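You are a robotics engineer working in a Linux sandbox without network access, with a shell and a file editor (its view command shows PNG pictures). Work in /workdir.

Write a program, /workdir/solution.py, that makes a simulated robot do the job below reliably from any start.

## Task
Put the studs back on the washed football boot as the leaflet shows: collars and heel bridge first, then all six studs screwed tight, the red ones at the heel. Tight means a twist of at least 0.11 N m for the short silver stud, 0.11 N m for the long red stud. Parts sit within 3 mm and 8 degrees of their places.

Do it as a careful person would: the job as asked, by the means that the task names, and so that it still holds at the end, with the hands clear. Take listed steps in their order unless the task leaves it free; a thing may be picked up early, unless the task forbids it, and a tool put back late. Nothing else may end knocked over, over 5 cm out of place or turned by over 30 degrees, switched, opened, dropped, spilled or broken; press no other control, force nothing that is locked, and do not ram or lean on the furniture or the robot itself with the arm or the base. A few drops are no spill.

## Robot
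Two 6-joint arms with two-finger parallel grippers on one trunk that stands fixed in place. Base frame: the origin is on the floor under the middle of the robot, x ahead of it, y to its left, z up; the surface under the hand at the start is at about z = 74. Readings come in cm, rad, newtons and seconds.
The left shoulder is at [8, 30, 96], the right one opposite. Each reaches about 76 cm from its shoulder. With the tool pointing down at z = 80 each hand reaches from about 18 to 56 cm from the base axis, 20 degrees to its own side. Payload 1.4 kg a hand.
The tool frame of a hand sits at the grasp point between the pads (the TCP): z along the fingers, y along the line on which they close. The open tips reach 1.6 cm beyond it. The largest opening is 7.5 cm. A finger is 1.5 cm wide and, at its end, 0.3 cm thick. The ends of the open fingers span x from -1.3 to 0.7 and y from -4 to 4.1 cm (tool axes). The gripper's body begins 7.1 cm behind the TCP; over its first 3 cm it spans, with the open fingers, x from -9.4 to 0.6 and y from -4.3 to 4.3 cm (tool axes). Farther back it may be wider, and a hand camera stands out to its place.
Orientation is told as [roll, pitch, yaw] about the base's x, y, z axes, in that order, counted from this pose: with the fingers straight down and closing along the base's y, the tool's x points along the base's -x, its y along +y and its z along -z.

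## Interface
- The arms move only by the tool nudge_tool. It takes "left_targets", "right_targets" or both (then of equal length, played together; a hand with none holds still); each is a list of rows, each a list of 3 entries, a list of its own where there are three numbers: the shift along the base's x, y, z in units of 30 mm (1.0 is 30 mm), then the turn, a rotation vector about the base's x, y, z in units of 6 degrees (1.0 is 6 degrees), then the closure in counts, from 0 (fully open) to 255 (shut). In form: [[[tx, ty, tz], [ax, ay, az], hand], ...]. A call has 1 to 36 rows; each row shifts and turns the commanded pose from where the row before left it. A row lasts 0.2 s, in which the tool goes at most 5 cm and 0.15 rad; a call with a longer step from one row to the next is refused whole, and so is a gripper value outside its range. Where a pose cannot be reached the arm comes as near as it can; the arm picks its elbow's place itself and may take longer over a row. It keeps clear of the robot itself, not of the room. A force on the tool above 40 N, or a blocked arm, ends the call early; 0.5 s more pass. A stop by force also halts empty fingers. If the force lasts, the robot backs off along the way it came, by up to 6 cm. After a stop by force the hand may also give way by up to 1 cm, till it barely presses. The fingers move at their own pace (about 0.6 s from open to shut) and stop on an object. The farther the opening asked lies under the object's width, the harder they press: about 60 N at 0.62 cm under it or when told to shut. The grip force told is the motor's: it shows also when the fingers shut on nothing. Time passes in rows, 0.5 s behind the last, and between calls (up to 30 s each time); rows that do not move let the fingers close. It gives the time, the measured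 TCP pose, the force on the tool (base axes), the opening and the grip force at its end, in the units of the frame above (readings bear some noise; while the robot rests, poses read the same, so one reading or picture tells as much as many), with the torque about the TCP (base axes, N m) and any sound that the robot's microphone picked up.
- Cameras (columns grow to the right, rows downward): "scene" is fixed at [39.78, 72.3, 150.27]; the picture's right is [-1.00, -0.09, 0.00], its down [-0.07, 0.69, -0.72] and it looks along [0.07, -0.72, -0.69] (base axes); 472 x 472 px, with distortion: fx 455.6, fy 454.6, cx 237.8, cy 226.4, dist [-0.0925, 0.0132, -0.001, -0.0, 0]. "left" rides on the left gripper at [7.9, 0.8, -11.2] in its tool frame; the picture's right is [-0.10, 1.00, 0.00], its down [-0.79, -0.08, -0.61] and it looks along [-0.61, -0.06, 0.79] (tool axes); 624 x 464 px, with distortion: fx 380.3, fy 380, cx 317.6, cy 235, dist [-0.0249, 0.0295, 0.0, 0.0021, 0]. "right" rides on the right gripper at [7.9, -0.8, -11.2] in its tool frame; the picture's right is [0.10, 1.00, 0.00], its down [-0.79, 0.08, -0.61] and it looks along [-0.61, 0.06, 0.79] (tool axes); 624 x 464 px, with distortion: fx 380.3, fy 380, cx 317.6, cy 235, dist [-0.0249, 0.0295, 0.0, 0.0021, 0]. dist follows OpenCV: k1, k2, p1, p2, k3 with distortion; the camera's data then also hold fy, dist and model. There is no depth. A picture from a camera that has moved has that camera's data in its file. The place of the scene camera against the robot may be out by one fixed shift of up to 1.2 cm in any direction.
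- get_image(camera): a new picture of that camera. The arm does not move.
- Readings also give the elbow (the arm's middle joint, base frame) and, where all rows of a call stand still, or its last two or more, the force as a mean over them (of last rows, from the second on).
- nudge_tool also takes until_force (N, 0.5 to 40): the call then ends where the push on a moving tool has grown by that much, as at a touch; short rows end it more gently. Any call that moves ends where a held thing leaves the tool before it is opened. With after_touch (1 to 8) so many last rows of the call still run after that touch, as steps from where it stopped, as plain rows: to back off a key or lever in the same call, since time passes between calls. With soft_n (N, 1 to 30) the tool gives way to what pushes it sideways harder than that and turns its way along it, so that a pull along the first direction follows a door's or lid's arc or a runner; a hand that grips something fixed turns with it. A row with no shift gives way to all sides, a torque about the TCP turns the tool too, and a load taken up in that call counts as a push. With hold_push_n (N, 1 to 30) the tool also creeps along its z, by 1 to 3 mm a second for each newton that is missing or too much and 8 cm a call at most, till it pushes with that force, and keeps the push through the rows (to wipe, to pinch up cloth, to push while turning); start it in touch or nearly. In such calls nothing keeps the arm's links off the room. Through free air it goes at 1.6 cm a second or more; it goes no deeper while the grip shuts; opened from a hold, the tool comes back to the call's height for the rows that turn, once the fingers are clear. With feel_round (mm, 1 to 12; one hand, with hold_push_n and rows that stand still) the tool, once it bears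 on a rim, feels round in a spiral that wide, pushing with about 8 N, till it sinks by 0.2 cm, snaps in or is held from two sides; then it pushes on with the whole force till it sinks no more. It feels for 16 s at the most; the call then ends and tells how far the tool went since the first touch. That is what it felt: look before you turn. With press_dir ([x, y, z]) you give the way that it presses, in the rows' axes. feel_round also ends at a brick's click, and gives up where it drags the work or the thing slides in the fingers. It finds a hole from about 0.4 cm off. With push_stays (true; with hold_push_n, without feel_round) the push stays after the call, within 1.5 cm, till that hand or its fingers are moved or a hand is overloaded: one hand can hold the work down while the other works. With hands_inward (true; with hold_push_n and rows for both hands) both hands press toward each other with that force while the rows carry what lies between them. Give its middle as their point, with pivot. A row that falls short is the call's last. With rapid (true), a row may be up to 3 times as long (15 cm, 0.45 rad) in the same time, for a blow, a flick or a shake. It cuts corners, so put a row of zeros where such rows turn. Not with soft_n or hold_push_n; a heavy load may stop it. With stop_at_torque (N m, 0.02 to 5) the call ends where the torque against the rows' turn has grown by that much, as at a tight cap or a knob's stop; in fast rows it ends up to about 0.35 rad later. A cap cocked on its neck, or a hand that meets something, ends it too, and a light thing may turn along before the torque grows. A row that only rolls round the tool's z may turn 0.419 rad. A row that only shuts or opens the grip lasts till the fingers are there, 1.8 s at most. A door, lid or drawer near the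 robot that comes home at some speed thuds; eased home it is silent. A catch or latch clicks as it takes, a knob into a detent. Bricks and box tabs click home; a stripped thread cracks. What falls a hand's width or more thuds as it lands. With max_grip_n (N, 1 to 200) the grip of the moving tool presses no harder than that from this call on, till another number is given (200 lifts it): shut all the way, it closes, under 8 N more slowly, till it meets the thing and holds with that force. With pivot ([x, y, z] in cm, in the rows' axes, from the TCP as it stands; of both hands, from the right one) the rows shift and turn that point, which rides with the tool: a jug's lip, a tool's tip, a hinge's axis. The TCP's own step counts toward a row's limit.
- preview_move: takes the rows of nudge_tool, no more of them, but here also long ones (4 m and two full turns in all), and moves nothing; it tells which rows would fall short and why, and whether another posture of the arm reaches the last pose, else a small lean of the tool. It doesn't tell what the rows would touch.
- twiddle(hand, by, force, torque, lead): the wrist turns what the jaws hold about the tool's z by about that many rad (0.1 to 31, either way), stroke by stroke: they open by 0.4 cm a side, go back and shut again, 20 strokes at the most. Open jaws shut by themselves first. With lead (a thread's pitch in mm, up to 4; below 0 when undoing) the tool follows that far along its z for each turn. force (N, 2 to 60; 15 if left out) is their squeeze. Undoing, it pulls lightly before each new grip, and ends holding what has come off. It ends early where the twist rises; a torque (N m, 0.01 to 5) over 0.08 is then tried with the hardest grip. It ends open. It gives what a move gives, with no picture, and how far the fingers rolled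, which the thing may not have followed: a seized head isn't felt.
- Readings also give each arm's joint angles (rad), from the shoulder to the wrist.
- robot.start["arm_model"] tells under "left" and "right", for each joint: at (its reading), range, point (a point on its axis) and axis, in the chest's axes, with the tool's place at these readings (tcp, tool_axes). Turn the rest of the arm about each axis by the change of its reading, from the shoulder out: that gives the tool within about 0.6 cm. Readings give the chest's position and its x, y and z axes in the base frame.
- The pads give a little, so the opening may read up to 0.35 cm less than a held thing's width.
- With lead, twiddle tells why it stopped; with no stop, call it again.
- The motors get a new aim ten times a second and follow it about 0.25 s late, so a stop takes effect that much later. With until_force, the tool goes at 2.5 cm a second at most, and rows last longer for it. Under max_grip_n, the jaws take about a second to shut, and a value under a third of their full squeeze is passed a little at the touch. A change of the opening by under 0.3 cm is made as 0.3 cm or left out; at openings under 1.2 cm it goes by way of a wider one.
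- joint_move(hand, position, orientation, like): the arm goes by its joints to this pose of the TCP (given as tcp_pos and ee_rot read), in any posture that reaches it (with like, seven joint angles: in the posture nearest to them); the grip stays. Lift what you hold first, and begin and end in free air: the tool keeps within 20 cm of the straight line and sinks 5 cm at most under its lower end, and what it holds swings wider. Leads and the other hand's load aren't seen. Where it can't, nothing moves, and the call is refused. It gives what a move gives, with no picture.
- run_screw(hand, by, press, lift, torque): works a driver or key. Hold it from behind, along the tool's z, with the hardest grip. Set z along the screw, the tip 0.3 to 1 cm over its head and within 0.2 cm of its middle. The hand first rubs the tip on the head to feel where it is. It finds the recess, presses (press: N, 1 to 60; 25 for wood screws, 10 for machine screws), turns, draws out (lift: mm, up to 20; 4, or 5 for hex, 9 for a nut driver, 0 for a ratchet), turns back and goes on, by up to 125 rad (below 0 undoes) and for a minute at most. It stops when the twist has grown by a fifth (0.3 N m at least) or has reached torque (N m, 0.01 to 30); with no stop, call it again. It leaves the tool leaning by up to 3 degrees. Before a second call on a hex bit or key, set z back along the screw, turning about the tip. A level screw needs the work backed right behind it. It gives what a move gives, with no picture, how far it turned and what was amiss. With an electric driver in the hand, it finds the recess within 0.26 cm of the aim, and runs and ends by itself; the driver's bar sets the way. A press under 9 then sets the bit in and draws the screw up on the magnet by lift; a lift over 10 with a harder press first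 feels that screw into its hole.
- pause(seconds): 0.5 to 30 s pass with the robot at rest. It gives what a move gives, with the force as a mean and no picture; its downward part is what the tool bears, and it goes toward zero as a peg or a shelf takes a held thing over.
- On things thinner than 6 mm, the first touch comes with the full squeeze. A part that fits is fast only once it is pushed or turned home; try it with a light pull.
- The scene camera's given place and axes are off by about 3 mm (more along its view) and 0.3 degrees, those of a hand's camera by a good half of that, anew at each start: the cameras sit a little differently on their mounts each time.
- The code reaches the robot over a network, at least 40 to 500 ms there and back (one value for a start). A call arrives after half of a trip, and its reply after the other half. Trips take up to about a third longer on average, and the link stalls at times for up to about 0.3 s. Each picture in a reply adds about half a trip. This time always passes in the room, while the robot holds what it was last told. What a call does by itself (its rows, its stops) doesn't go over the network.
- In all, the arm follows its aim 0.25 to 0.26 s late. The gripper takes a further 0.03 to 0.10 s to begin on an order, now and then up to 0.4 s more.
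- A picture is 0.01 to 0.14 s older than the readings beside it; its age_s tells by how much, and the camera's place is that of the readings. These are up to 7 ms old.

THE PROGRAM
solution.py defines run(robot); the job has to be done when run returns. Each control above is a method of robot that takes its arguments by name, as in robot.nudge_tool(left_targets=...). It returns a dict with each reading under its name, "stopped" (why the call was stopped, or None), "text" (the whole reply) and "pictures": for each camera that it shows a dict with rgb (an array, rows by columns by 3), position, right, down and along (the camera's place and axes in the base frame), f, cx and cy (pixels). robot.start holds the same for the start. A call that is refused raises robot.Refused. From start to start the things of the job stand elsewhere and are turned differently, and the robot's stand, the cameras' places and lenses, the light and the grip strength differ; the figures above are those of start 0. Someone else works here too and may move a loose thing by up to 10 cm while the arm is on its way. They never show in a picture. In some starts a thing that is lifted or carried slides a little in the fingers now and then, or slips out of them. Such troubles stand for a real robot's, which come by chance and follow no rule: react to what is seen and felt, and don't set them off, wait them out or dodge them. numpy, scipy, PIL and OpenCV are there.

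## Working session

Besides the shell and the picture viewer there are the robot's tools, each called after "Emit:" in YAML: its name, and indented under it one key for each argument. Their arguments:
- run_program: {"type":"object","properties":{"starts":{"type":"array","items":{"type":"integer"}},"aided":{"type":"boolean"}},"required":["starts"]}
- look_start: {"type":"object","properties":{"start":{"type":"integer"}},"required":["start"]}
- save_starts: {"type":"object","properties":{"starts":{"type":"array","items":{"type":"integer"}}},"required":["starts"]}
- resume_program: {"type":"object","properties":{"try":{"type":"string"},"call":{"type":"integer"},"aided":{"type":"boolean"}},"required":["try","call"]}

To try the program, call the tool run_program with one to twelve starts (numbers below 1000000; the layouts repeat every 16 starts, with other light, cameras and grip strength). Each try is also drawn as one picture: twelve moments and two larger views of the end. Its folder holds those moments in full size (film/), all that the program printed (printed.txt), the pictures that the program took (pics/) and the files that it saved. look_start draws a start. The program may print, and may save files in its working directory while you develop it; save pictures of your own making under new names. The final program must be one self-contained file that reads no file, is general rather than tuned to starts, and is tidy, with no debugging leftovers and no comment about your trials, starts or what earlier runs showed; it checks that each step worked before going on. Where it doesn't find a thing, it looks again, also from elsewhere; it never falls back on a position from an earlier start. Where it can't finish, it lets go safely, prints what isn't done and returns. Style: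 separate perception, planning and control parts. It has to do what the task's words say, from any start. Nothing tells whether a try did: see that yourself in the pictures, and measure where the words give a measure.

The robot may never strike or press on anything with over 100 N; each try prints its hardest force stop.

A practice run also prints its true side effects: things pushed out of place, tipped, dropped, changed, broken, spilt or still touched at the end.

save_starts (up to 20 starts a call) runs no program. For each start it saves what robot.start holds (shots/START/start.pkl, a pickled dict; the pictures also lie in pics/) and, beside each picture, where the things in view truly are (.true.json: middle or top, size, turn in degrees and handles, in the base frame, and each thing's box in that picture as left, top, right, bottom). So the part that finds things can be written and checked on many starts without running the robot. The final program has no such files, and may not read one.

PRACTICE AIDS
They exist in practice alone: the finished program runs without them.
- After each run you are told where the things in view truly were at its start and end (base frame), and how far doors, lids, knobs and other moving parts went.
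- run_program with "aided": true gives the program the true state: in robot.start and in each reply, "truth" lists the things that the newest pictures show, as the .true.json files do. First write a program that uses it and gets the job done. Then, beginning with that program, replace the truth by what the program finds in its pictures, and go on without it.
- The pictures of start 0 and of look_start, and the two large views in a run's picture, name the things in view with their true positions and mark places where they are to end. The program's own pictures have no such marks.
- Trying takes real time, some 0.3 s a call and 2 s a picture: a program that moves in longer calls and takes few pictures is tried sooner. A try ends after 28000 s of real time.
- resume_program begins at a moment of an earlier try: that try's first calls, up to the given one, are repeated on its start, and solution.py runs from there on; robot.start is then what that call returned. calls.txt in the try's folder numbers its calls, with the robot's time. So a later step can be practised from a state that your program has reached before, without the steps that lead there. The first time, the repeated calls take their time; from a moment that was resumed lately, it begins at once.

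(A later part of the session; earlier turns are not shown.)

```bash
cd /workdir; cat src/b_models.py src/e_finding.py
```

```text
# =============================================================================
# Shapes of the things and of the hand
# =============================================================================

TABLE_Z = 74.0
SEAT_HEIGHT = 15.3              # the pads on the sole, above the table
COLLAR_HEIGHT = 1.0
BLOCK_HEIGHT = 2.0
SHANK_LENGTH = 1.1
HEX_HEIGHT = 0.72
SOCKETS = np.array([[2.0, 0, 0], [-2.0, 0, 0], [2.9, -12.8, 0], [-3.3, -12.8, 0],
                    [2.5, -18.8, 0], [-1.9, -18.8, 0]])
KIT = {"collar": 4, "bridge": 1, "silver stud": 4, "red stud": 2}
BLOCK_HOLES = np.array([[x, y, BLOCK_HEIGHT] for x in (-4.5, 0, 4.5) for y in (2.3, -2.3)])
FINGER_END = np.array([0.3, 0.0, 1.56])


def lathe(*profile, sides=32, at=(0, 0)):
    """Points of a body of revolution, from (radius, height) pairs."""
    angles = np.arange(sides) * 2 * np.pi / sides
    return np.vstack([np.c_[at[0] + r * np.cos(angles), at[1] + r * np.sin(angles), np.full(sides, z)]
                      for r, z in profile])


def box(xs, ys, zs):
    return np.array(list(itertools.product(xs, ys, zs)), float)


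class Shape:
    """A union of convex pieces, with marks on its surface; hue names the colour by which it is told."""

    def __init__(self, hue, *pieces, marks=()):
        self.hue, self.pieces, self.marks = hue, pieces, marks
        self.faces = [np.unique(ConvexHull(piece).equations.round(4), axis=0) for piece in pieces]
        points = np.vstack(pieces)
        self.middle = (points.min(0) + points.max(0)) / 2
        self.radius = np.linalg.norm(points - self.middle, axis=1).max()

    def blocks(self, eye, points, grow, skip=None):
        """Which of the points are hidden from the eye (both in the shape's own frame)."""
        hidden = np.zeros(len(points), bool)
        for k, faces in enumerate(self.faces):
            start = faces[:, :3] @ eye + faces[:, 3] - grow
            slope = (points - eye) @ faces[:, :3].T
            t = -start / np.where(np.abs(slope) < 1e-9, 1e-9, slope)
            enter = np.where(slope < 0, t, 0).max(axis=1)
            leave = np.where(slope >= 0, t, 1).min(axis=1)
            hidden |= (enter < leave) if skip is None else (enter < leave) & (skip != k)
        return hidden

    def distance(self, points):
        """A lower bound on each point's distance from the shape."""
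        return np.min([(points @ f[:, :3].T + f[:, 3]).max(axis=1) for f in self.faces], axis=0)


FINGER_TIP = np.vstack([box((-0.37, 0.6), (0, 0.29), (1.56,)), box((-1.4, 0.6), (0, 0.52), (0.5,))])
FINGER_BLADE = np.vstack([box((-1.4, 0.6), (0, 0.6), (0.6,)), box((-4.2, 0.6), (0, 1.7), (-2.5,)),
                          box((-8.5, 0.6), (0, 2.6), (-5.6, -6.8))])
FINGERS = [(sign, Shape(hue, piece * [1, sign, 1]))
           for hue, piece in (("dark", FINGER_TIP), (None, FINGER_BLADE)) for sign in (1, -1)]
PALM = Shape(None, box((-9.4, 0.6), (-5.0, 5.0), (-5.5, -10.0)))


def gripper_parts(width):
    return [(shape, Pose([0, sign * width / 2, 0])) for sign, shape in FINGERS] + [(PALM, Pose())]


def hand_spheres(width):
    """Spheres (x, y, z, radius) in tool axes that fill fingers, palm, wrist and camera."""
    finger = np.array([[0.1, 0.15, 1.0, 0.3], [-0.4, 0.3, -0.3, 0.7], [-0.5, 0.8, -2.5, 1.0], [-3.0, 0.8, -2.6, 1.0],
                       [-0.7, 1.3, -5.6, 1.3], [-4.0, 1.3, -5.6, 1.3], [-7.2, 1.3, -6.0, 1.3], [-8.7, 0.6, -6.3, 0.7],
                       [-8.7, 2.1, -6.3, 0.7]]) + [0, width / 2, 0, 0]
    body = [[x, y, -8.5, 2.0] for x in (-7.4, -4.4, -1.4) for y in (-2.8, 2.8)] + [[-4.4, 0, -12.5, 3.2]]
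    body += [[-8.5, y, -7.6, 1.0] for y in (-3.7, -1.3, 1.3, 3.7)]
    camera = [[2.0, 0, -12.5, 0.8], [5.0, 0, -12.5, 0.8], [8.5, 0.8, -12.0, 1.4], [8.5, -0.8, -12.0, 1.4]]
    return np.vstack([finger, finger * [1, -1, 1, 1], body, camera])


def slab(low, high, *discs):
    return np.vstack([lathe((r, low), (r, high), sides=12, at=(x, y)) for x, y, r in discs])


BOSS = Shape("brass", lathe((0.46, 0.4), (0.36, 0.5)))
COLLAR = Shape("yellow", lathe((1.01, 0), (1.06, 0.06), (1.06, 0.8), (0.83, COLLAR_HEIGHT)))
RING = Shape("white", lathe((1.02, 0), (1.06, 0.05), (1.06, 0.8), (0.87, COLLAR_HEIGHT)),
             marks=[lathe(circle) for circle in ((1.06, 0.8), (0.87, COLLAR_HEIGHT), (0.43, COLLAR_HEIGHT))])
BAR = Shape(None, box((-1, 1), (-0.6, 0.6), (0, 0.85)))
SILVER_HEAD = Shape(None, lathe((0.7, 0), (0.7, HEX_HEIGHT), (0.3, 1.2), sides=16))
SHANK = lathe((0.23, 0), (0.23, 0.08 - SHANK_LENGTH), (0.17, 0.02 - SHANK_LENGTH), sides=12)
SILVER_CAP = lathe((0.7, HEX_HEIGHT), (0.55, 1.04), (0.25, 1.26), sides=12)
RED_CAP = lathe((0.63, HEX_HEIGHT), (0.45, 1.6), (0.3, 1.65), sides=12)
RED_HEAD = Shape("red", lathe((0.72, 0), (0.72, HEX_HEIGHT), sides=16), RED_CAP)
WHOLE_SILVER_STUD = Shape("white", SHANK, lathe((0.74, 0), (0.74, HEX_HEIGHT), sides=16), SILVER_CAP,
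                          marks=[lathe((0.74, 0))])
STUD_FACETS = {kind: [ConvexHull(piece) for piece in (SHANK, lathe((0.76, 0), (0.76, HEX_HEIGHT), sides=6), cap)]
               for kind, cap in (("silver stud", SILVER_CAP), ("red stud", RED_CAP))}
HEX_MIDDLE = HEX_HEIGHT / 2 * UP
BLOCK = Shape("wood", slab(0, BLOCK_HEIGHT, *[(x, y, 0.4) for x in (-6.1, 6.1) for y in (-3.8, 3.8)]))
BOOT = Shape(None,
             np.vstack([slab(-2.2, -0.3, (0, 0.3, 3.9), (-0.2, -13, 5.0), (0.3, -19.7, 4.2)),
                        slab(-8.6, -8.5, (0, 0.4, 3.4), (0, -5, 3.0)), slab(-5.1, -5, (0, -19, 2.8))]),
             box((-5.5, 5.5), (3.2, -21.4), (-SEAT_HEIGHT, 1.2 - SEAT_HEIGHT)),
             lathe((3.0, -14.3), (1.5, -8), sides=8, at=(0, -2)), lathe((1.3, -14.3), (1.3, -4), sides=8, at=(0, -18.7)))
BOOT_MIDDLE = np.array([0.0, -9.5, 0.0])
LEAFLET = Shape(None, np.array([[x, y, z] for x, z in ((0, 0), (15.3, 26.5), (19.3, 0)) for y in (-21.0, 21.0)]))
PAGE_SHADES = np.array([[int(shade) for shade in row] for row in """
    878777788777788788899  878777788778888878899  799997898568998789978  868999999999999999999
    722348979999989998999  733336555699879866679  865346444477555655557  899986444477455555556
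    888887666788655666568  689858779999988788889  899887333557999999999  888888322323575555469
    887788323323653222227  865567433333874334459  754446876434889999999  765556777777778888888
    """.split()], float).ravel()
PAGE_POINTS = np.array([[15.3 * up, y, 26.5 * up] for up in np.arange(15.5, 0, -1) / 16 for y in range(20, -21, -2)])
PLATFORM = Shape(None, box((-12, 17), (-42, 42), (83, 87.5)), box((-12, -2), (-5, 5), (87, 150)),
                 *[lathe((6.6, 87), (6.6, 101), sides=12, at=arm.base) for arm in ARMS.values()])
SHAPES = {"collar": [(COLLAR, Pose())], "silver stud": [(SILVER_HEAD, Pose())], "red stud": [(RED_HEAD, Pose())],
          "bridge": [(RING, Pose([2, 0, 0])), (RING, Pose([-2, 0, 0])), (BAR, Pose())]}
HELD_SHAPES = {**SHAPES, "silver stud": [(WHOLE_SILVER_STUD, Pose())]}


def resting(kind, place, yaw):
    """The pose of a part that rests on the table; a stud lies on its side with its head toward the yaw."""
    ground = Pose([*place[:2], TABLE_Z], rot_z(yaw))
    return ground @ Pose([-HEX_HEIGHT / 2, 0, 0.67], rot_y(np.pi / 2)) if kind in STUD_FACETS else ground

# =============================================================================
# Perception: finding things
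# =============================================================================

Patch = namedtuple("Patch", "middle bearing length width window own surround whole")
Sighting = namedtuple("Sighting", "kind place bearing")
Cue = namedtuple("Cue", "kind lengths widths brightness whole alone")
CUES = {"yellow": Cue("collar", (1.6, 2.8), (0.8, 2.8), -9, 0.7, 0.35),
        "red": Cue("red stud", (1.2, 3.2), (0.9, 2.4), -9, 0.7, 0.7),
        "white": Cue("bridge", (5.0, 7.2), (1.5, 3.0), 0.45, 0.8, 0.6),
        "light and shade": Cue("silver stud", (1.1, 3.4), (0.5, 2.6), 0.3, 0.97, 0.7),
        "glint": Cue("silver stud", (0.5, 1.4), (0.3, 1.5), 0.35, 0.8, 0.4)}


class TopView:
    """A view redrawn from straight above on one level; clear marks the cells that nothing known hides."""

    def __init__(self, view, centre, half, scale, covers):
        self.scale, self.corner = scale, np.array(centre, float) - [half, half, 0]
        picture, camera, count = view.picture, view.camera.pose, int(2 * half)
        cells = (np.stack(np.meshgrid(np.arange(count), np.arange(count)), axis=-1) + 0.5) * scale - 0.5
        pixels = picture.project(camera, self.place(cells.reshape(-1, 2))).reshape(count, count, 2)
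        pixels = cv2.resize(pixels.astype(np.float32), None, fx=scale, fy=scale)
        self.eye = camera.p
        self.clear = cv2.remap(view.free(covers), pixels, None, cv2.INTER_NEAREST) > 0
        self.rgb = cv2.remap(picture.rgb, pixels, None, cv2.INTER_LINEAR)
        self.grey = self.rgb.mean(axis=2)

    def place(self, cells):
        cells = np.atleast_2d(cells)
        return self.corner + np.c_[(cells + 0.5) / self.scale, np.zeros(len(cells))]

    def cell(self, points):
        return (np.asarray(points)[..., :2] - self.corner[:2]) * self.scale - 0.5

    def blurred(self, image, sigma):
        return cv2.GaussianBlur(np.float32(image), (0, 0), sigma * self.scale)

    def typical(self, image, span):
        return cv2.medianBlur(np.clip(image, 0, 255).astype(np.uint8), int(span * self.scale) | 1).astype(np.float32)


def find_sockets(view):
    """The boot's pose, with the numbers and pixels of the brass sockets that show; None where it doesn't."""
    top = TopView(view, [45, 0, TABLE_Z + SEAT_HEIGHT + BOSS.middle[2]], 64, 5, ())
    red, green, blue = np.moveaxis(top.rgb, 2, 0)
    warmth = np.clip(red - blue - 5, 0, 60) * (top.clear & (red > green) & (green > blue))
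    glint = top.blurred(warmth, 0.35) - top.blurred(warmth, 1.0)
    dark = top.typical(top.grey, 3.5) < 0.8 * np.median(view.picture.grey[view.picture.grey > 70])
    rows, columns = np.nonzero((glint == ndimage.maximum_filter(glint, 9)) & (glint > 2) & dark & top.clear)
    order = np.argsort(-glint[rows, columns])[:24]
    places = top.place(np.c_[columns, rows][order])
    spots, pattern = places[:, 0] + 1j * places[:, 1], SOCKETS[:, 0] + 1j * SOCKETS[:, 1]
    sole = box(np.linspace(-2, 2, 5), np.linspace(-20, 1, 22), (0,))
    plain = np.float32(top.clear & (top.grey < 1.4 * top.typical(top.grey, 3.5) + 5) & dark)
    best, result = 0.0, None
    for (i, j), (a, b) in itertools.product(itertools.permutations(range(len(spots)), 2),
                                            ((0, 5), (1, 4), (0, 3), (1, 2), (2, 5), (3, 4))):
        turn = (spots[j] - spots[i]) / (pattern[b] - pattern[a])
        if not 0.82 < abs(turn) < 1.22:
            continue
        origin = spots[i] - turn * pattern[a]
        gaps = np.abs(origin + turn * pattern[:, None] - spots)
        seen = gaps.min(axis=1) < 0.8
        score = np.sum(1.2 - gaps.min(axis=1)[seen])
        if seen.sum() >= 4 and score > best:
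            pose = Pose([origin.real, origin.imag, TABLE_Z + SEAT_HEIGHT], rot_z(np.angle(turn)))
            cells = top.cell(Pose(pose.p, abs(turn) * pose.R).apply(sole))
            if sample(plain, cells).mean() > 0.9 * max(sample(np.float32(top.clear), cells).mean(), 0.4):
                pixels = view.picture.project(view.camera.pose, places[gaps.argmin(axis=1)[seen]])
                best, result = score, (pose, np.flatnonzero(seen), pixels)
    return result


def find_leaflet(view, near, covers):
    """The pose of the leaflet that stands behind a point, told by its print, and a score up to 1."""
    picture, camera, free = view.picture, view.camera.pose, view.free(covers)
    blur = 0.7 * picture.focal[0] / (np.linalg.norm(camera.p - near) + 20)
    light = cv2.GaussianBlur(picture.grey * free, (0, 0), blur) / (cv2.GaussianBlur(np.float32(free), (0, 0), blur) + 1e-3)

    def poses(guesses):
        return [Pose([*near[:2], TABLE_Z], rot_z(yaw)) @ Pose([behind, aside, 0]) for yaw, behind, aside in guesses]

    def scores(guesses):
        pixels = picture.project(camera, np.vstack([pose.apply(PAGE_POINTS) for pose in poses(guesses)]))
        u, v = np.rint(np.clip(pixels, 0, picture.size - 1)).astype(int).T.reshape(2, len(guesses), -1)
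        seen = free[v, u].astype(float)
        count = seen.sum(axis=1, keepdims=True) + 1e-6
        a, b = ((x - np.sum(x * seen, axis=1, keepdims=True) / count) * seen for x in (light[v, u], PAGE_SHADES))
        likeness = np.sum(a * b, axis=1) / np.sqrt(np.sum(a * a, axis=1) * np.sum(b * b, axis=1) + 1e-6)
        return likeness * np.minimum(count[:, 0] / 170, 1)

    step = np.array([5 * DEG, 2.0, 2.0])
    guesses = box(bearing(near) + step[0] * np.arange(-9, 10), np.arange(6, 31, 2), np.arange(-24, 25, 2))
    for _ in range(4):
        step = step / 2
        best = guesses[np.argsort(-scores(guesses))[:4]]
        guesses = (best[:, None] + box(*[(-1, 0, 1)] * 3) * step).reshape(-1, 3)
    return poses(best)[0], scores(best)[0]


def closed(mask, size):
    return cv2.morphologyEx(np.uint8(mask), cv2.MORPH_CLOSE, np.ones((size, size), np.uint8))


def patches(top, mask, least):
    """Connected patches of a mask: middle, bearing, length, width and the patch's own cells and surround."""
    count, labels, stats, _ = cv2.connectedComponentsWithStats(np.uint8(mask))
    pad = int(1.5 * top.scale)
    for k in range(1, count):
        left, up, wide, high, area = stats[k]
        if area >= least * top.scale**2 and max(wide, high) < 25 * top.scale:
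            window = np.s_[max(up - pad, 0):up + high + pad, max(left - pad, 0):left + wide + pad]
            own = ndimage.binary_fill_holes(labels[window] == k)
            rows, columns = np.nonzero(own)
            points = top.place(np.c_[columns + window[1].start, rows + window[0].start])
            _, axes = np.linalg.eigh(np.cov(points[:, :2].T))
            width, length = np.ptp(points[:, :2] @ axes, axis=0) + 1 / top.scale
            away = ndimage.distance_transform_edt(~own) / top.scale
            yield Patch(points.mean(axis=0), bearing(axes[:, 1]), length, width, window, own,
                        (away > 0.6) & (away < 1.4), top.clear[window][away < 0.4].mean())


def find_block(view, near, reach, covers):
    """The pose of the wooden block, where most of it shows."""
    top = TopView(view, [*near[:2], TABLE_Z + BLOCK_HEIGHT * 0.6], reach + 8, 4, covers)
    red, green, blue = np.moveaxis(top.rgb, 2, 0)
    wood = closed(top.clear & (red - blue > 0.25 * (red + 20)) & (red > 1.1 * green), 7)
    best = None
    for patch in patches(top, wood, 70):
        _, (a, b), angle = cv2.minAreaRect(cv2.findNonZero(np.uint8(patch.own)))
        length, width = max(a, b) / top.scale, min(a, b) / top.scale
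        if 11.5 < length < 17.5 and 7.2 < width < 12 and level_gap(patch.middle, near) < reach:
            best = Pose([*patch.middle[:2], TABLE_Z], rot_z(angle * DEG + (a < b) * np.pi / 2))
    return best


def stud_at(view, free, hole):
    """What stands in a hole of the block: a kind of stud or "nothing"; None where the view doesn't tell."""
    pixels = view.picture.project(view.camera.pose, hole + lathe((0.25, 0.7), (0.25, 0.9), (0.1, 1.0), sides=6))
    if sample(free, pixels).min() < 1:
        return None
    red, wood = (sample(view.picture.colour(hue)[0], pixels).mean() for hue in ("red", "wood"))
    return "red stud" if red > 0.5 else "nothing" if wood > 0.8 else "silver stud"


def find_parts(view, near, reach, covers):
    """Sightings (kind, place, bearing) of the small parts that lie on the table."""
    top = TopView(view, [*near[:2], TABLE_Z + 0.6], reach + 6, 6, covers)
    if not top.clear.any():
        return []
    red, green, blue = np.moveaxis(top.rgb, 2, 0)
    table = np.median(top.grey[top.clear])
    around = (top.blurred(top.grey * top.clear, 2) + 1e-3 * table) / (top.blurred(top.clear, 2) + 1e-3)
    ground = top.typical(np.where(top.clear, top.grey, around), 7)
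    contrast = np.log((top.grey + 10) / (ground + 10)) * top.clear
    colourful = np.ptp(top.rgb, axis=2) > 0.25 * (top.grey + 20)
    bare = top.clear & ~colourful & (np.abs(contrast) < 0.15) & (np.abs(np.log((ground + 1) / table)) < 0.6)
    masks = {"yellow": top.clear & (green - blue > 0.3 * (green + 20)) & (green > 0.72 * red),
             "red": top.clear & (red - green > 0.4 * (red + 20)),
             "white": closed((contrast > 0.17) & ~colourful, 5),
             "light and shade": closed((np.abs(contrast) > 0.17) & ~colourful, 5),
             "glint": closed((contrast > 0.2) & ~colourful, 5)}
    sightings = []
    for name, cue in CUES.items():
        for patch in patches(top, masks[name], 0.6 * cue.lengths[0] * cue.widths[0]):
            smear = 1.2 * level_gap(patch.middle, top.eye) / (top.eye[2] - TABLE_Z)
            fits = (cue.lengths[0] < patch.length < cue.lengths[1] + smear
                    and cue.widths[0] < patch.width < cue.widths[1] + smear / 2
                    and contrast[patch.window][patch.own].max() > cue.brightness)
            alone = bare[patch.window][patch.surround].sum() / max(top.clear[patch.window][patch.surround].sum(), 1)
            distinct = patch.whole > cue.whole and alone > cue.alone and smear < 2.6
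            new = all(level_gap(patch.middle, other.place) > (3.2 if other.kind == "bridge" else 1.8)
                      for other in sightings)
            if fits and distinct and new and level_gap(patch.middle, near) < reach:
                sightings.append(Sighting(cue.kind, patch.middle * [1, 1, 0] + TABLE_Z * UP, patch.bearing))
    return sightings


def draw_stud(view, kind, pose, corner, size):
    """A stud with each facet in a shade of its own, as the view would show it on a square of pixels."""
    image, camera = np.zeros((size, size), np.float32), view.camera.pose
    eye, light = pose.local(camera.p), (0.7 * UP + 0.5 * camera.R[:, 0]) @ pose.R
    for k in (0, 1, 2) if eye[2] > 0 else (2, 1, 0):
        hull = STUD_FACETS[kind][k]
        corners = np.int32(np.rint(8 * (view.picture.project(camera, pose.apply(hull.points)) - corner)))
        front = hull.equations @ [*eye, 1] > 0
        shades = (2.5, 1, 1)[k] + (0.3, 0.8, 0.3)[k] * hull.equations[:, :3] @ light
        for triangle, shade in zip(hull.simplices[front], shades[front]):
            cv2.fillConvexPoly(image, corners[triangle], shade, shift=3)
    return image


def edge_directions(image, sigma, faint):
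    """Two channels that tell how the edges run, whichever of their sides is the lighter one."""
    down, right = np.gradient(cv2.GaussianBlur(image, (0, 0), sigma))
    slope = sigma * (right + 1j * down)
    doubled = slope**2 / (np.abs(slope)**2 + faint**2)
    return np.dstack([doubled.real, doubled.imag]).astype(np.float32)


def match_stud(view, kind, place, yaws):
    """A stud that lies near a place: its likeness up to 1, the yaw of its head, and the pixel of its hexagon."""
    picture, camera = view.picture, view.camera.pose
    scale = picture.focal[0] / np.linalg.norm(place - camera.p)
    pixel, half, reach = np.rint(picture.project(camera, place)), int(1.8 * scale), int(1.2 * scale)
    sigma = max(0.04 * scale, 0.7)
    light, free = (cv2.getRectSubPix(np.float32(image), (2 * (half + reach) + 1,) * 2, tuple(pixel[0])) for image in
                   (np.log(picture.grey + 20) + (kind == "red stud") * picture.colour("red")[0], view.free([])))
    window = edge_directions(light, sigma, 0.03) * free[..., None]
    trials = []
    for yaw, roll in itertools.product(yaws, np.arange(0, 60, 15) * DEG):
        drawn = draw_stud(view, kind, resting(kind, place, yaw) @ Pose(R=rot_z(roll)), pixel - half, 2 * half + 1)
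        shift, score = peak(cv2.matchTemplate(window, edge_directions(drawn, sigma, 0.05), cv2.TM_CCORR_NORMED))
        trials.append((score, yaw, picture.project(camera, place) + shift))
    return max(trials, key=lambda trial: trial[0])
```

```bash
cd /workdir; cat src/a_geometry.py src/d_belief.py
```

```text
import contextlib
import itertools
import re
from collections import Counter, namedtuple

import cv2
import numpy as np
from scipy import ndimage
from scipy.linalg import block_diag
from scipy.signal import find_peaks
from scipy.spatial import ConvexHull

# =============================================================================
# Geometry and kinematics (cm, rad)
# =============================================================================

UP = np.array([0.0, 0.0, 1.0])
DEG = np.pi / 180
SIDES = ("left", "right")
TOOL_DOWN = np.diag([-1.0, 1.0, -1.0])


def rot_x(a):
    c, s = np.cos(a), np.sin(a)
    return np.array([[1, 0, 0], [0, c, -s], [0, s, c]])


def rot_y(a):
    c, s = np.cos(a), np.sin(a)
    return np.array([[c, 0, s], [0, 1, 0], [-s, 0, c]])


def rot_z(a):
    c, s = np.cos(a), np.sin(a)
    return np.array([[c, -s, 0], [s, c, 0], [0, 0, 1]])


def rot_exp(vector):
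    return cv2.Rodrigues(np.asarray(vector, float))[0]


def rot_log(R):
    w = np.array([R[2, 1] - R[1, 2], R[0, 2] - R[2, 0], R[1, 0] - R[0, 1]]) / 2
    sine, cosine = np.linalg.norm(w), (np.trace(R) - 1) / 2
    if sine < 1e-6 and cosine < 0:
        return cv2.Rodrigues(R)[0].ravel()
    return w * np.arctan2(sine, cosine) / max(sine, 1e-12)


def wrap(angle, period=2 * np.pi):
    return (angle + period / 2) % period - period / 2


def heading(angle):
    return np.array([np.cos(angle), np.sin(angle), 0.0])


def bearing(vector):
    return np.arctan2(vector[1], vector[0])


def level_gap(a, b):
    return np.hypot(a[0] - b[0], a[1] - b[1])


class Pose:
    """A rigid placement: position p and rotation R."""

    def __init__(self, p=(0, 0, 0), R=None):
        self.p = np.array(p, float)
        self.R = np.eye(3) if R is None else R

    def __matmul__(self, other):
        return Pose(self.p + self.R @ other.p, self.R @ other.R)

    def inverse(self):
        return Pose(-self.R.T @ self.p, self.R.T)

    def apply(self, points):
        return np.asarray(points, float) @ self.R.T + self.p

    def local(self, points):
        return (np.asarray(points, float) - self.p) @ self.R

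    def shifted(self, shift):
        return Pose(self.p + shift, self.R)

    def turned(self, R, about):
        return Pose(about + R @ (self.p - about), R @ self.R)

    def twisted(self, twist):
        return Pose(self.p + twist[:3], rot_exp(twist[3:]) @ self.R)

    def twist_to(self, other):
        return np.r_[other.p - self.p, rot_log(other.R @ self.R.T)]


def tool_rotation(yaw, tilt, roll=0.0):
    """Fingers tilted forward from straight down, toward the bearing yaw."""
    return rot_z(yaw) @ rot_y(-tilt) @ rot_z(roll) @ TOOL_DOWN


def pinch(point, yaw, tilt):
    """The tool's pose with the fingers' ends on both sides of a point and no lower than it."""
    R = tool_rotation(yaw, tilt)
    corners = np.array([[0.6, 0, 1.56], [-0.37, 0, 1.56]]) @ R.T
    middle = R @ [0.11 + 0.37 * np.clip(tilt / (30 * DEG), -0.25, 1), 0, 1.56]
    return Pose(np.array(point, float) - [middle[0], middle[1], corners[:, 2].min()], R)


class Kinematics:
    """Closed-form model of one arm: swing, shoulder, elbow, wrist pitch, wrist yaw, roll."""

    SHOULDER_OUT, UPPER_ARM, WRIST_LINK = 2.0, 26.4, 7.4
    FOREARM = np.array([24.5, 0.0, 6.0])
    FLANGE = np.array([[0.0, 0, 1], [0, 1, 0], [-1, 0, 0]])
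    WRIST_TO_TCP = np.array([4.4, 0.0, 16.635])
    LOW = np.array([-2.5, -1.5, 0.36, -1.51, -1.51, -2.03])
    HIGH = np.array([2.5, 2.03, 3.0, 1.51, 1.51, 2.03])

    def __init__(self, side):
        self.base = np.array([6.0, 30.0 if side == "left" else -30.0, 96.0])

    def chain(self, q):
        """The tool's pose, and a point on each joint's axis with that axis."""
        R = rot_z(q[0])
        shoulder, across = self.base + R[:, 0] * self.SHOULDER_OUT, R[:, 1]
        R = R @ rot_y(q[1])
        elbow = shoulder + R[:, 2] * self.UPPER_ARM
        R = R @ rot_y(q[2] - np.pi / 2)
        wrist = elbow + R @ self.FOREARM
        R = R @ rot_y(q[3])
        hand, yaw_axis = wrist + R[:, 0] * self.WRIST_LINK, R[:, 2]
        R = R @ rot_z(q[4]) @ rot_x(q[5]) @ self.FLANGE
        points = np.array([self.base, shoulder, elbow, wrist, hand, hand])
        axes = np.array([UP, across, across, across, yaw_axis, R[:, 2]])
        return Pose(hand + R @ self.WRIST_TO_TCP, R), points, axes

    def forward(self, q):
        return self.chain(q)[0]

    def solve(self, pose, least_bend=0.0):
        """Joint angles for a pose; beyond reach, those of the arm stretched toward it."""
        hand = pose.p - pose.R @ self.WRIST_TO_TCP - self.base
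        swing = bearing(hand)
        M = rot_z(-swing) @ pose.R @ self.FLANGE.T
        pitch = np.arctan2(-M[2, 0], M[0, 0])
        out = np.hypot(*hand[:2]) - self.SHOULDER_OUT - self.WRIST_LINK * np.cos(pitch)
        rise = hand[2] + self.WRIST_LINK * np.sin(pitch)
        a, b = self.UPPER_ARM, np.linalg.norm(self.FOREARM)
        bend = np.arccos(np.clip((out**2 + rise**2 - a * a - b * b) / (2 * a * b), -1, np.cos(least_bend)))
        shoulder = np.arctan2(out, rise) - np.arctan2(b * np.sin(bend), a + b * np.cos(bend))
        elbow = bend + np.arctan2(self.FOREARM[2], self.FOREARM[0])
        return np.array([swing, shoulder, elbow, pitch - shoulder - elbow + np.pi / 2,
                         np.arcsin(np.clip(M[1, 0], -1, 1)), np.arctan2(-M[1, 2], M[1, 1])])

    def attainable(self, pose):
        """The pose itself, or one that is drawn in and turned as far as the reach and the joints' ranges ask."""
        for _ in range(4):
            q = self.solve(pose, least_bend=0.27)
            kept = np.clip(q, self.LOW + 0.01, self.HIGH - 0.01)
            if np.array_equal(q, kept):
                break
            pose = Pose(pose.p, self.forward(kept).R)
        return self.forward(kept)

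    def spare_reach(self, q):
        bend = q[2] - np.arctan2(self.FOREARM[2], self.FOREARM[0])
        return (self.UPPER_ARM + np.linalg.norm(self.FOREARM)) * (1 - np.cos(bend / 2))

    def ease(self, q):
        """1 or more well inside the joints' ranges and the reach, below 0 outside."""
        return min(np.min(q - self.LOW) / 0.2, np.min(self.HIGH - q) / 0.2, (self.spare_reach(q) - 0.4) / 1.8)

    def links(self, q):
        """Spheres (x, y, z, radius) that fill the arm from the middle of the upper arm to the wrist."""
        _, points, axes = self.chain(q)
        centres = np.vstack([np.linspace(points[1], points[2], 6)[3:], np.linspace(points[2], points[3], 7)[1:],
                             points[4], points[4] + 4.5 * axes[4]])
        return np.c_[centres, [4.0] * 9 + [3.4] * 2]

    def error_basis(self, q):
        """Tool twists for joint offsets, a skewed gripper mount and sag, in units of their spread."""
        tool, points, axes = self.chain(q)
        joints = np.c_[np.cross(axes, tool.p - points), axes].T
        mount = np.kron(np.eye(2), tool.R)
        weight_at = points[5] + 7 * tool.R[:, 2]
        load = np.sum(axes * np.cross(weight_at - points, -UP), axis=1) / 30
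        return np.c_[joints * [0.02, 0.015, 0.02, 0.04, 0.04, 0.04],
                     mount * [0.5, 0.5, 0.5, 0.04, 0.04, 0.04],
                     (joints * load)[:, 1:5] * [0.015, 0.02, 0.04, 0.04],
                     np.eye(6) * [0.3, 0.3, 0.3, 0.006, 0.006, 0.006]]


ARMS = {side: Kinematics(side) for side in SIDES}

# =============================================================================
# Perception: one Kalman filter over the arms' errors and the places of things
# =============================================================================

Match = namedtuple("Match", "weight target rate shift")
MATCH_NOISE = np.eye(2) * 1.5**2


def carried(rate, lever):
    """Rate of a frame's twist, taken about a point that lies at lever from its origin."""
    return np.vstack([rate[:3] + np.cross(rate[3:].T, lever).T, rate[3:]])


class Belief:
    """Mean and covariance of all unknowns; each hand, camera and thing owns a slot in them."""

    def __init__(self):
        self.mean, self.cov = np.zeros(0), np.zeros((0, 0))

    @property
    def state(self):
        return self.mean.copy(), self.cov.copy()

    def restore(self, state):
        self.mean, self.cov = state

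    def new_slot(self, spread):
        first, count = len(self.mean), len(spread)
        self.mean, self.cov = np.pad(self.mean, (0, count)), np.pad(self.cov, (0, count))
        slot = slice(first, first + count)
        self.loosen(slot, spread)
        return slot

    def rate(self, slot, columns):
        rate = np.zeros((len(columns), len(self.mean)))
        rate[:, slot] = columns
        return rate

    def loosen(self, slot, spread, *directions):
        rows = np.vstack([np.diag(spread), *directions])
        self.cov[slot, slot] += rows.T @ rows

    def fade(self, slot, kept):
        self.mean[slot] *= kept
        self.cov[slot] *= kept
        self.cov[:, slot] *= kept

    def derive(self, slot, rate):
        """Restart a slot at zero, as uncertain as the given function of all unknowns."""
        change = np.eye(len(self.mean))
        change[slot] = rate
        self.mean[slot] = 0
        self.cov = change @ self.cov @ change.T

    def correct(self, rate, miss, noise, prior=None):
        """Take in measurements that miss their prediction; with prior, as a step of an iteration."""
        mean, cov = prior or (self.mean, self.cov)
        gain = np.linalg.solve(rate @ cov @ rate.T + noise, rate @ cov).T
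        self.mean = mean + gain @ (miss + rate @ (self.mean - mean))
        cov = cov - gain @ rate @ cov
        self.cov = (cov + cov.T) / 2


class Hand:
    """Where a tool truly is: its reading, the arm's smooth error, the swing joint's play, and a drift."""

    DRIFT = np.array([0.06] * 3 + [0.004] * 3)
    PLAY = 0.0028

    def __init__(self, belief, side):
        self.belief, self.side, self.model = belief, side, ARMS[side]
        self.errors = belief.new_slot(np.ones(22))
        self.drift = belief.new_slot(self.DRIFT)
        self.reading = self.q = self.basis = None
        self.width = self.slack = 0.0

    def read(self, reply):
        roll, pitch, yaw = reply[self.side + "_ee_rot"]
        self.move_to(Pose(reply[self.side + "_tcp_pos"], rot_z(yaw) @ rot_y(pitch) @ rot_x(roll) @ TOOL_DOWN))
        self.width = reply[self.side + "_gripper_width"]

    def move_to(self, reading):
        q = self.model.solve(reading)
        if self.reading is not None:
            step = self.reading.twist_to(reading)
            moved = np.linalg.norm(step[:3]) + 10 * np.linalg.norm(step[3:])
            kept = np.exp(-(moved + 3 * min(moved, 0.4)) / 10)
            self.belief.fade(self.drift, kept)
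            self.belief.loosen(self.drift, self.DRIFT * np.sqrt(1 - kept**2))
            self.slack = np.clip(self.slack - (q[0] - self.q[0]), -self.PLAY, self.PLAY)
        self.reading, self.q, self.basis = reading, q, self.model.error_basis(q)

    @property
    def pose(self):
        twist = self.basis @ self.belief.mean[self.errors] + self.belief.mean[self.drift]
        return self.reading.twisted(twist).turned(rot_z(self.slack), self.model.base)

    def rate(self):
        return self.belief.rate(self.errors, self.basis) + self.belief.rate(self.drift, np.eye(6))

    def reading_for(self, pose):
        """What the motors will read when the tool truly is at the pose, the play aside."""
        reading = pose
        for _ in range(3):
            error = self.model.error_basis(self.model.solve(reading)) @ self.belief.mean[self.errors]
            reading = pose.twisted(-error - self.belief.mean[self.drift])
        return reading

    def joints_for(self, pose):
        return self.model.solve(self.reading_for(pose))

    def pose_at(self, q):
        return self.model.forward(q).twisted(self.model.error_basis(q) @ self.belief.mean[self.errors])

    def body(self, q, spheres):
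        """The arm's spheres at these joint readings, after those that are given in tool axes."""
        return np.vstack([np.c_[self.pose_at(q).apply(spheres[:, :3]), spheres[:, 3]], self.model.links(q)])


class Thing:
    """A rigid body or camera that stands in the room or rides on a holder; parts are (shape, place) pairs."""

    def __init__(self, belief, pose, spread, parts=(), holder=None):
        self.belief, self.nominal, self.parts, self.holder = belief, pose, parts, holder
        self.slot = belief.new_slot(spread)

    @property
    def local(self):
        return self.nominal.twisted(self.belief.mean[self.slot])

    @property
    def pose(self):
        return self.holder.pose @ self.local if self.holder else self.local

    def rate(self):
        if not self.holder:
            return self.belief.rate(self.slot, np.eye(6))
        base = self.holder.pose
        return (self.belief.rate(self.slot, np.kron(np.eye(2), base.R))
                + carried(self.holder.rate(), base.R @ self.local.p))

    def hand_to(self, holder):
        """From now on it rides on the holder, or stands in the room if that is None."""
        pose, rate = self.pose, self.rate()
        if holder:
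            base = holder.pose
            rate = np.kron(np.eye(2), base.R.T) @ (rate - carried(holder.rate(), pose.p - base.p))
            pose = base.inverse() @ pose
        self.belief.derive(self.slot, rate)
        self.nominal, self.holder = pose, holder

    def put(self, pose, spread, holder=None):
        """Forget what was known and assume the pose, given in the holder's frame."""
        self.belief.fade(self.slot, 0.0)
        self.belief.loosen(self.slot, spread)
        self.nominal, self.holder = pose, holder

    def solids(self):
        pose = self.pose
        return [(shape, pose @ place) for shape, place in self.parts]


class View:
    """A picture from a known camera; fits the outlines of things to it and so corrects the belief."""

    def __init__(self, picture, camera, room, grippers, spheres):
        self.picture, self.camera, self.room, self.belief = picture, camera, room, camera.belief
        self.grippers, self.spheres = grippers, spheres

    def free(self, covers):
        """A mask of the pixels that show neither the robot nor any of these things."""
        picture, camera = self.picture, self.camera.pose
        free = np.ones(picture.grey.shape, np.uint8)
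        for shape, pose in [solid for thing in (*self.grippers, *covers) if thing for solid in thing.solids()]:
            for piece in shape.pieces:
                points = pose.apply(piece)
                points = points[camera.local(points)[:, 2] > 0.6]
                if len(points) > 2:
                    cv2.fillConvexPoly(free, cv2.convexHull(np.int32(np.rint(picture.project(camera, points)))), 0)
        for *centre, radius in self.spheres:
            depth = camera.local(centre)[2]
            if depth > 2 * radius:
                pixel = np.rint(picture.project(camera, centre)[0])
                cv2.circle(free, (int(pixel[0]), int(pixel[1])), int(picture.focal[0] * (radius + 1.5) / depth), 0, -1)
        return cv2.erode(free, np.ones((7, 7), np.uint8), borderValue=0)

    def outline(self, thing, part):
        shape, place = part
        covers = [solid for other in (*self.grippers, *self.room.things())
                  for solid, own in zip(other.solids(), other.parts) if (other, own) != (thing, part)]
        outline = Outline(self.picture, self.camera.pose, shape, thing.pose @ place, covers)
        return outline if len(outline.points) >= np.clip(0.3 * outline.whole, 8, 13) else None

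    def pixel_rate(self, thing, points):
        """Change of the pixels of a thing's world points with all unknowns (n x 2 x unknowns)."""
        camera = self.camera.pose
        rate = carried(thing.rate(), camera.p - thing.pose.p) - self.camera.rate()
        slope = self.picture.pixel_rate(camera, points)
        return np.concatenate([slope, np.cross((points - camera.p)[:, None], slope)], axis=2) @ rate

    def tie(self, thing, points, pixels, noise=2.0):
        """Correct the belief so that points of a thing fall on these pixels."""
        prior = self.belief.state
        for _ in range(3):
            world = thing.pose.apply(points)
            miss = (pixels - self.picture.project(self.camera.pose, world)).ravel()
            self.belief.correct(np.vstack(self.pixel_rate(thing, world)), miss, np.eye(len(miss)) * noise**2, prior)

    def candidates(self, targets):
        """The likeliest match of each target that shows within its uncertainty, the best first."""
        matches = []
        for thing, part in targets:
            outline = self.outline(thing, part)
            if outline:
                rate = self.pixel_rate(thing, (thing.pose @ part[1]).apply([part[0].middle]))[0]
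                doubt = rate @ self.belief.cov @ rate.T + MATCH_NOISE
                reach = int(min(3.5 * np.sqrt(doubt.max()), 45))
                shifts = np.mgrid[-reach:reach + 1, -reach:reach + 1][::-1]
                oddness = np.einsum("ivu,ij,jvu->vu", shifts, np.linalg.inv(doubt), shifts)
                likeness = outline.matches(self.picture, part[0].hue, reach) / len(outline.points)
                shift, score = peak(likeness - 0.012 * oddness)
                if score > 0.37:
                    matches.append(Match(score * min(len(outline.points), 24), (thing, part), rate, shift))
        return sorted(matches, key=lambda match: -match.weight)

    def lock_on(self, targets):
        """Match one target after another, from the first match that explains most; gives those that were found."""
        prior, firsts = self.belief.state, self.candidates(targets)
        best = ([], prior)
        for k in range(min(len(firsts), 4)):
            self.belief.restore(prior)
            found, pending = [], firsts[k:] + firsts[:k]
            while pending:
                found.append(pending[0])
                self.belief.correct(pending[0].rate, pending[0].shift, MATCH_NOISE)
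                pending = self.candidates([match.target for match in pending[1:]])
            best = max(best, (found, self.belief.state), key=lambda chain: sum(match.weight for match in chain[0]))
            if len(found) == len(firsts):
                break
        self.belief.restore(best[1])
        return [match.target for match in best[0]]

    def edge_terms(self, thing, part, reach):
        outline = self.outline(thing, part)
        if not outline:
            return None
        miss, clear = outline.edges(self.picture, part[0].hue, reach)
        if clear.sum() < 6:
            return None
        points, normals, miss = outline.points[clear], outline.normals[clear], miss[clear]
        rate = np.einsum("ni,nij->nj", normals, self.pixel_rate(thing, (thing.pose @ part[1]).apply(points)))
        noise = np.diag(0.4**2 * (1 + (miss / (0.3 * reach))**2)) + 0.3**2 + 0.2**2 * normals @ normals.T
        return rate, miss, noise, np.sum(np.abs(miss) < 1.2) / len(clear)

    def agreement(self, thing):
        """The share of a thing's visible outline that lies where it is believed to."""
        terms = [self.edge_terms(thing, part, 4) for part in thing.parts if part[0].hue]
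        return max(term[3] if term else 0.0 for term in terms)

    def fit(self, *things):
        """Gives, for each thing, the shares of its parts' visible outlines that fit."""
        prior = self.belief.state
        found = self.lock_on([(thing, part) for thing in things for part in thing.parts if part[0].hue])
        for reach, least in ((4, 0), (3, 0), (2, 0.25), (2, 0.35)):
            terms = [(thing, *term) for thing, part in found for term in [self.edge_terms(thing, part, reach)]
                     if term and term[3] >= least]
            if not terms:
                self.belief.restore(prior)
                break
            _, rates, misses, noises, _ = zip(*terms)
            self.belief.correct(np.vstack(rates), np.concatenate(misses), block_diag(*noises), prior)
        return {thing: [term[4] for term in terms if term[0] is thing] for thing in things}

    def fit_widely(self, things, slot, *spreads):
        """Fit with more doubt about one slot; the result is kept, and True given, only where an outline fits well."""
        prior = self.belief.state
        self.belief.loosen(slot, *spreads)
        good = any(share > 0.65 for shares in self.fit(*things).values() for share in shares)
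        if not good:
            self.belief.restore(prior)
        return good
```

```bash
cd /workdir/dev; cat ed.py; cat build.sh; cat lay.py | head -60; cat scan.sh; cat ../src/c_vision.py | head -80
```

```text
def sub(f,a,b,count=1):
    import glob
    f=glob.glob('/workdir/src/%s*.py'%f)[0]; s=open(f).read()
    assert s.count(a)>=1,(f,a[:60]); assert count!=1 or s.count(a)==1,('many',f,a[:60])
    open(f,'w').write(s.replace(a,b))
def between(f,a,b,new):
    import glob
    f=glob.glob('/workdir/src/%s*.py'%f)[0]; s=open(f).read()
    i=s.index(a); j=s.index(b,i) if b else len(s)
    open(f,'w').write(s[:i]+new+s[j:])
#!/bin/bash
cd /workdir; cat src/[a-y]_*.py dev/harness.py "dev/$1" > solution.py; python -c "import ast;ast.parse(open('/workdir/solution.py').read())"
def main(robot):
    trace(2); job=Job(robot); seen=set(); press=Fitter.press_home
    def failing(f,arm,part,*a,**k):
        if part.kind in STUD_FACETS and part.kind not in seen:
            seen.add(part.kind); raise Mishap('forced')
        return press(f,arm,part,*a,**k)
    Fitter.press_home=failing
    _wrap(Fitter,'set_down',after=lambda r,f,arm,part,spot:(robot.get_image(camera=arm.side),say('SETDOWN',part.kind,spot.p,'lean %.0f'%(np.arccos(spot.R[2,2])/DEG),truth(_NM[part.kind],spot.p))))
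    def quick(w): w.part.tight=True
    Wrench.tighten=quick
    try: job.work()
    finally: checkpoint(job,'end')
#!/bin/bash
for d in /workdir/runs/$1*; do t=$d/trace.txt
echo "$(basename $d) lowers $(grep -c lowered $t) nocatch $(grep -c 'catches False' $t) ejected $(grep 'MISHAP.*hand is empty' $t | grep -c '|') shift $(grep 'STOP.*left the tool' $t | grep -vc 'w 0\.[01]') reach $(grep -c 'STOP out of reach' $t) force $(grep STOP $t | grep -vc 'left the tool\|out of reach') badgrip $(grep ' shut' $t | awk '$NF<1.0' | wc -l) refitF $(grep -c 'refit False' $t) $(grep MISHAP $t | grep -v 'empty.*|' | sed 's/MISHAP //' | cut -c1-45 | tr '\n' ';')"
done

# =============================================================================
# Perception: pictures
# =============================================================================

class Picture:
    """One picture with its lens, and colour maps made from it on demand."""

    def __init__(self, data):
        self.focal = np.array([data["f"], data.get("fy", data["f"])], float)
        self.centre = np.array([data["cx"], data["cy"]], float)
        self.dist = np.array(data.get("dist", np.zeros(5)), float)
        u, _, v = np.linalg.svd(np.array([data["right"], data["down"], data["along"]], float).T)
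        self.told = Pose(data["position"], u @ v)
        rgb = np.asarray(data["rgb"], np.float32)[..., :3]
        self.size = np.array(rgb.shape[1::-1])
        grey = rgb.mean(axis=2)
        mid = (grey > 45) & (grey < 215)
        cast = np.median(rgb[mid] / grey[mid, None], axis=0) if mid.any() else np.ones(3, np.float32)
        self.rgb = cv2.GaussianBlur(rgb / cast, (0, 0), 0.6)
        self.grey = self.rgb.mean(axis=2)
        self.maps = {}

    def project(self, camera, points):
        """Pixels of world points; those behind or far beside the camera land far outside."""
        q = camera.local(np.atleast_2d(points))
        xy = q[:, :2] / np.maximum(q[:, 2:], 1e-3)
        xy[q[:, 2] < 0.5] = 9.0
        x, y = np.clip(xy, -1.5, 1.5).T
        k1, k2, p1, p2, k3 = self.dist
        rr = np.minimum(x * x + y * y, 2.0)
        gain = 1 + rr * (k1 + rr * (k2 + rr * k3))
        bent = xy * gain[:, None] + np.c_[2 * p1 * x * y + p2 * (rr + 2 * x * x),
                                          p1 * (rr + 2 * y * y) + 2 * p2 * x * y]
        return bent * self.focal + self.centre

    def pixel_rate(self, camera, points):
        """Change of each point's pixel with its world position (n x 2 x 3)."""
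        here = self.project(camera, points)
        return np.stack([(self.project(camera, points + step) - here) / 1e-3
                         for step in 1e-3 * np.eye(3)], axis=2)

    def rays(self, camera, pixels):
        lens = np.array([[self.focal[0], 0, self.centre[0]], [0, self.focal[1], self.centre[1]], [0, 0, 1]])
        xy = cv2.undistortPoints(np.array(pixels, float).reshape(-1, 1, 2), lens, self.dist).reshape(-1, 2)
        rays = np.c_[xy, np.ones(len(xy))] @ camera.R.T
        return rays / np.linalg.norm(rays, axis=1, keepdims=True)

    def contains(self, pixels, border=4):
        return np.all((pixels >= border) & (pixels < self.size - border), axis=1)

    def colour(self, hue):
        """Two maps of a hue: one that drops by about 1 across its outline, one linear in light."""
        if hue not in self.maps:
            r, g, b = np.moveaxis(self.rgb, 2, 0)
            if hue == "yellow":
                maps = np.clip(((g - b) / (g + 20) - 0.06) / 0.14, 0, 1), g - b
            elif hue == "brass":
                maps = np.log(np.maximum(r - b, 0) + 25) / 0.8, r - 0.9 * b
            elif hue == "red":
                maps = np.clip(((r - g) / (r + 20) - 0.3) / 0.2, 0, 1), r - 1.3 * g
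            elif hue == "wood":
                maps = np.clip(((r - b) / (r + 20) - 0.12) / 0.18, 0, 1), r - b
            elif hue == "white":
                maps = np.log(self.grey + 20) / 0.2, self.grey
            else:
                maps = -np.log(self.grey + 20) / 0.3, -self.grey
            self.maps[hue] = maps
        return self.maps[hue]


def sample(image, pixels):
    flat = np.asarray(pixels, float).reshape(-1, 2)
    values = ndimage.map_coordinates(image, flat.T[::-1], order=1, mode="nearest")
    return values.reshape(np.shape(pixels)[:-1])


def peak(scores):
    """The place of a map's highest score, counted from the map's middle, and that score."""
    v, u = np.unravel_index(scores.argmax(), scores.shape)
```

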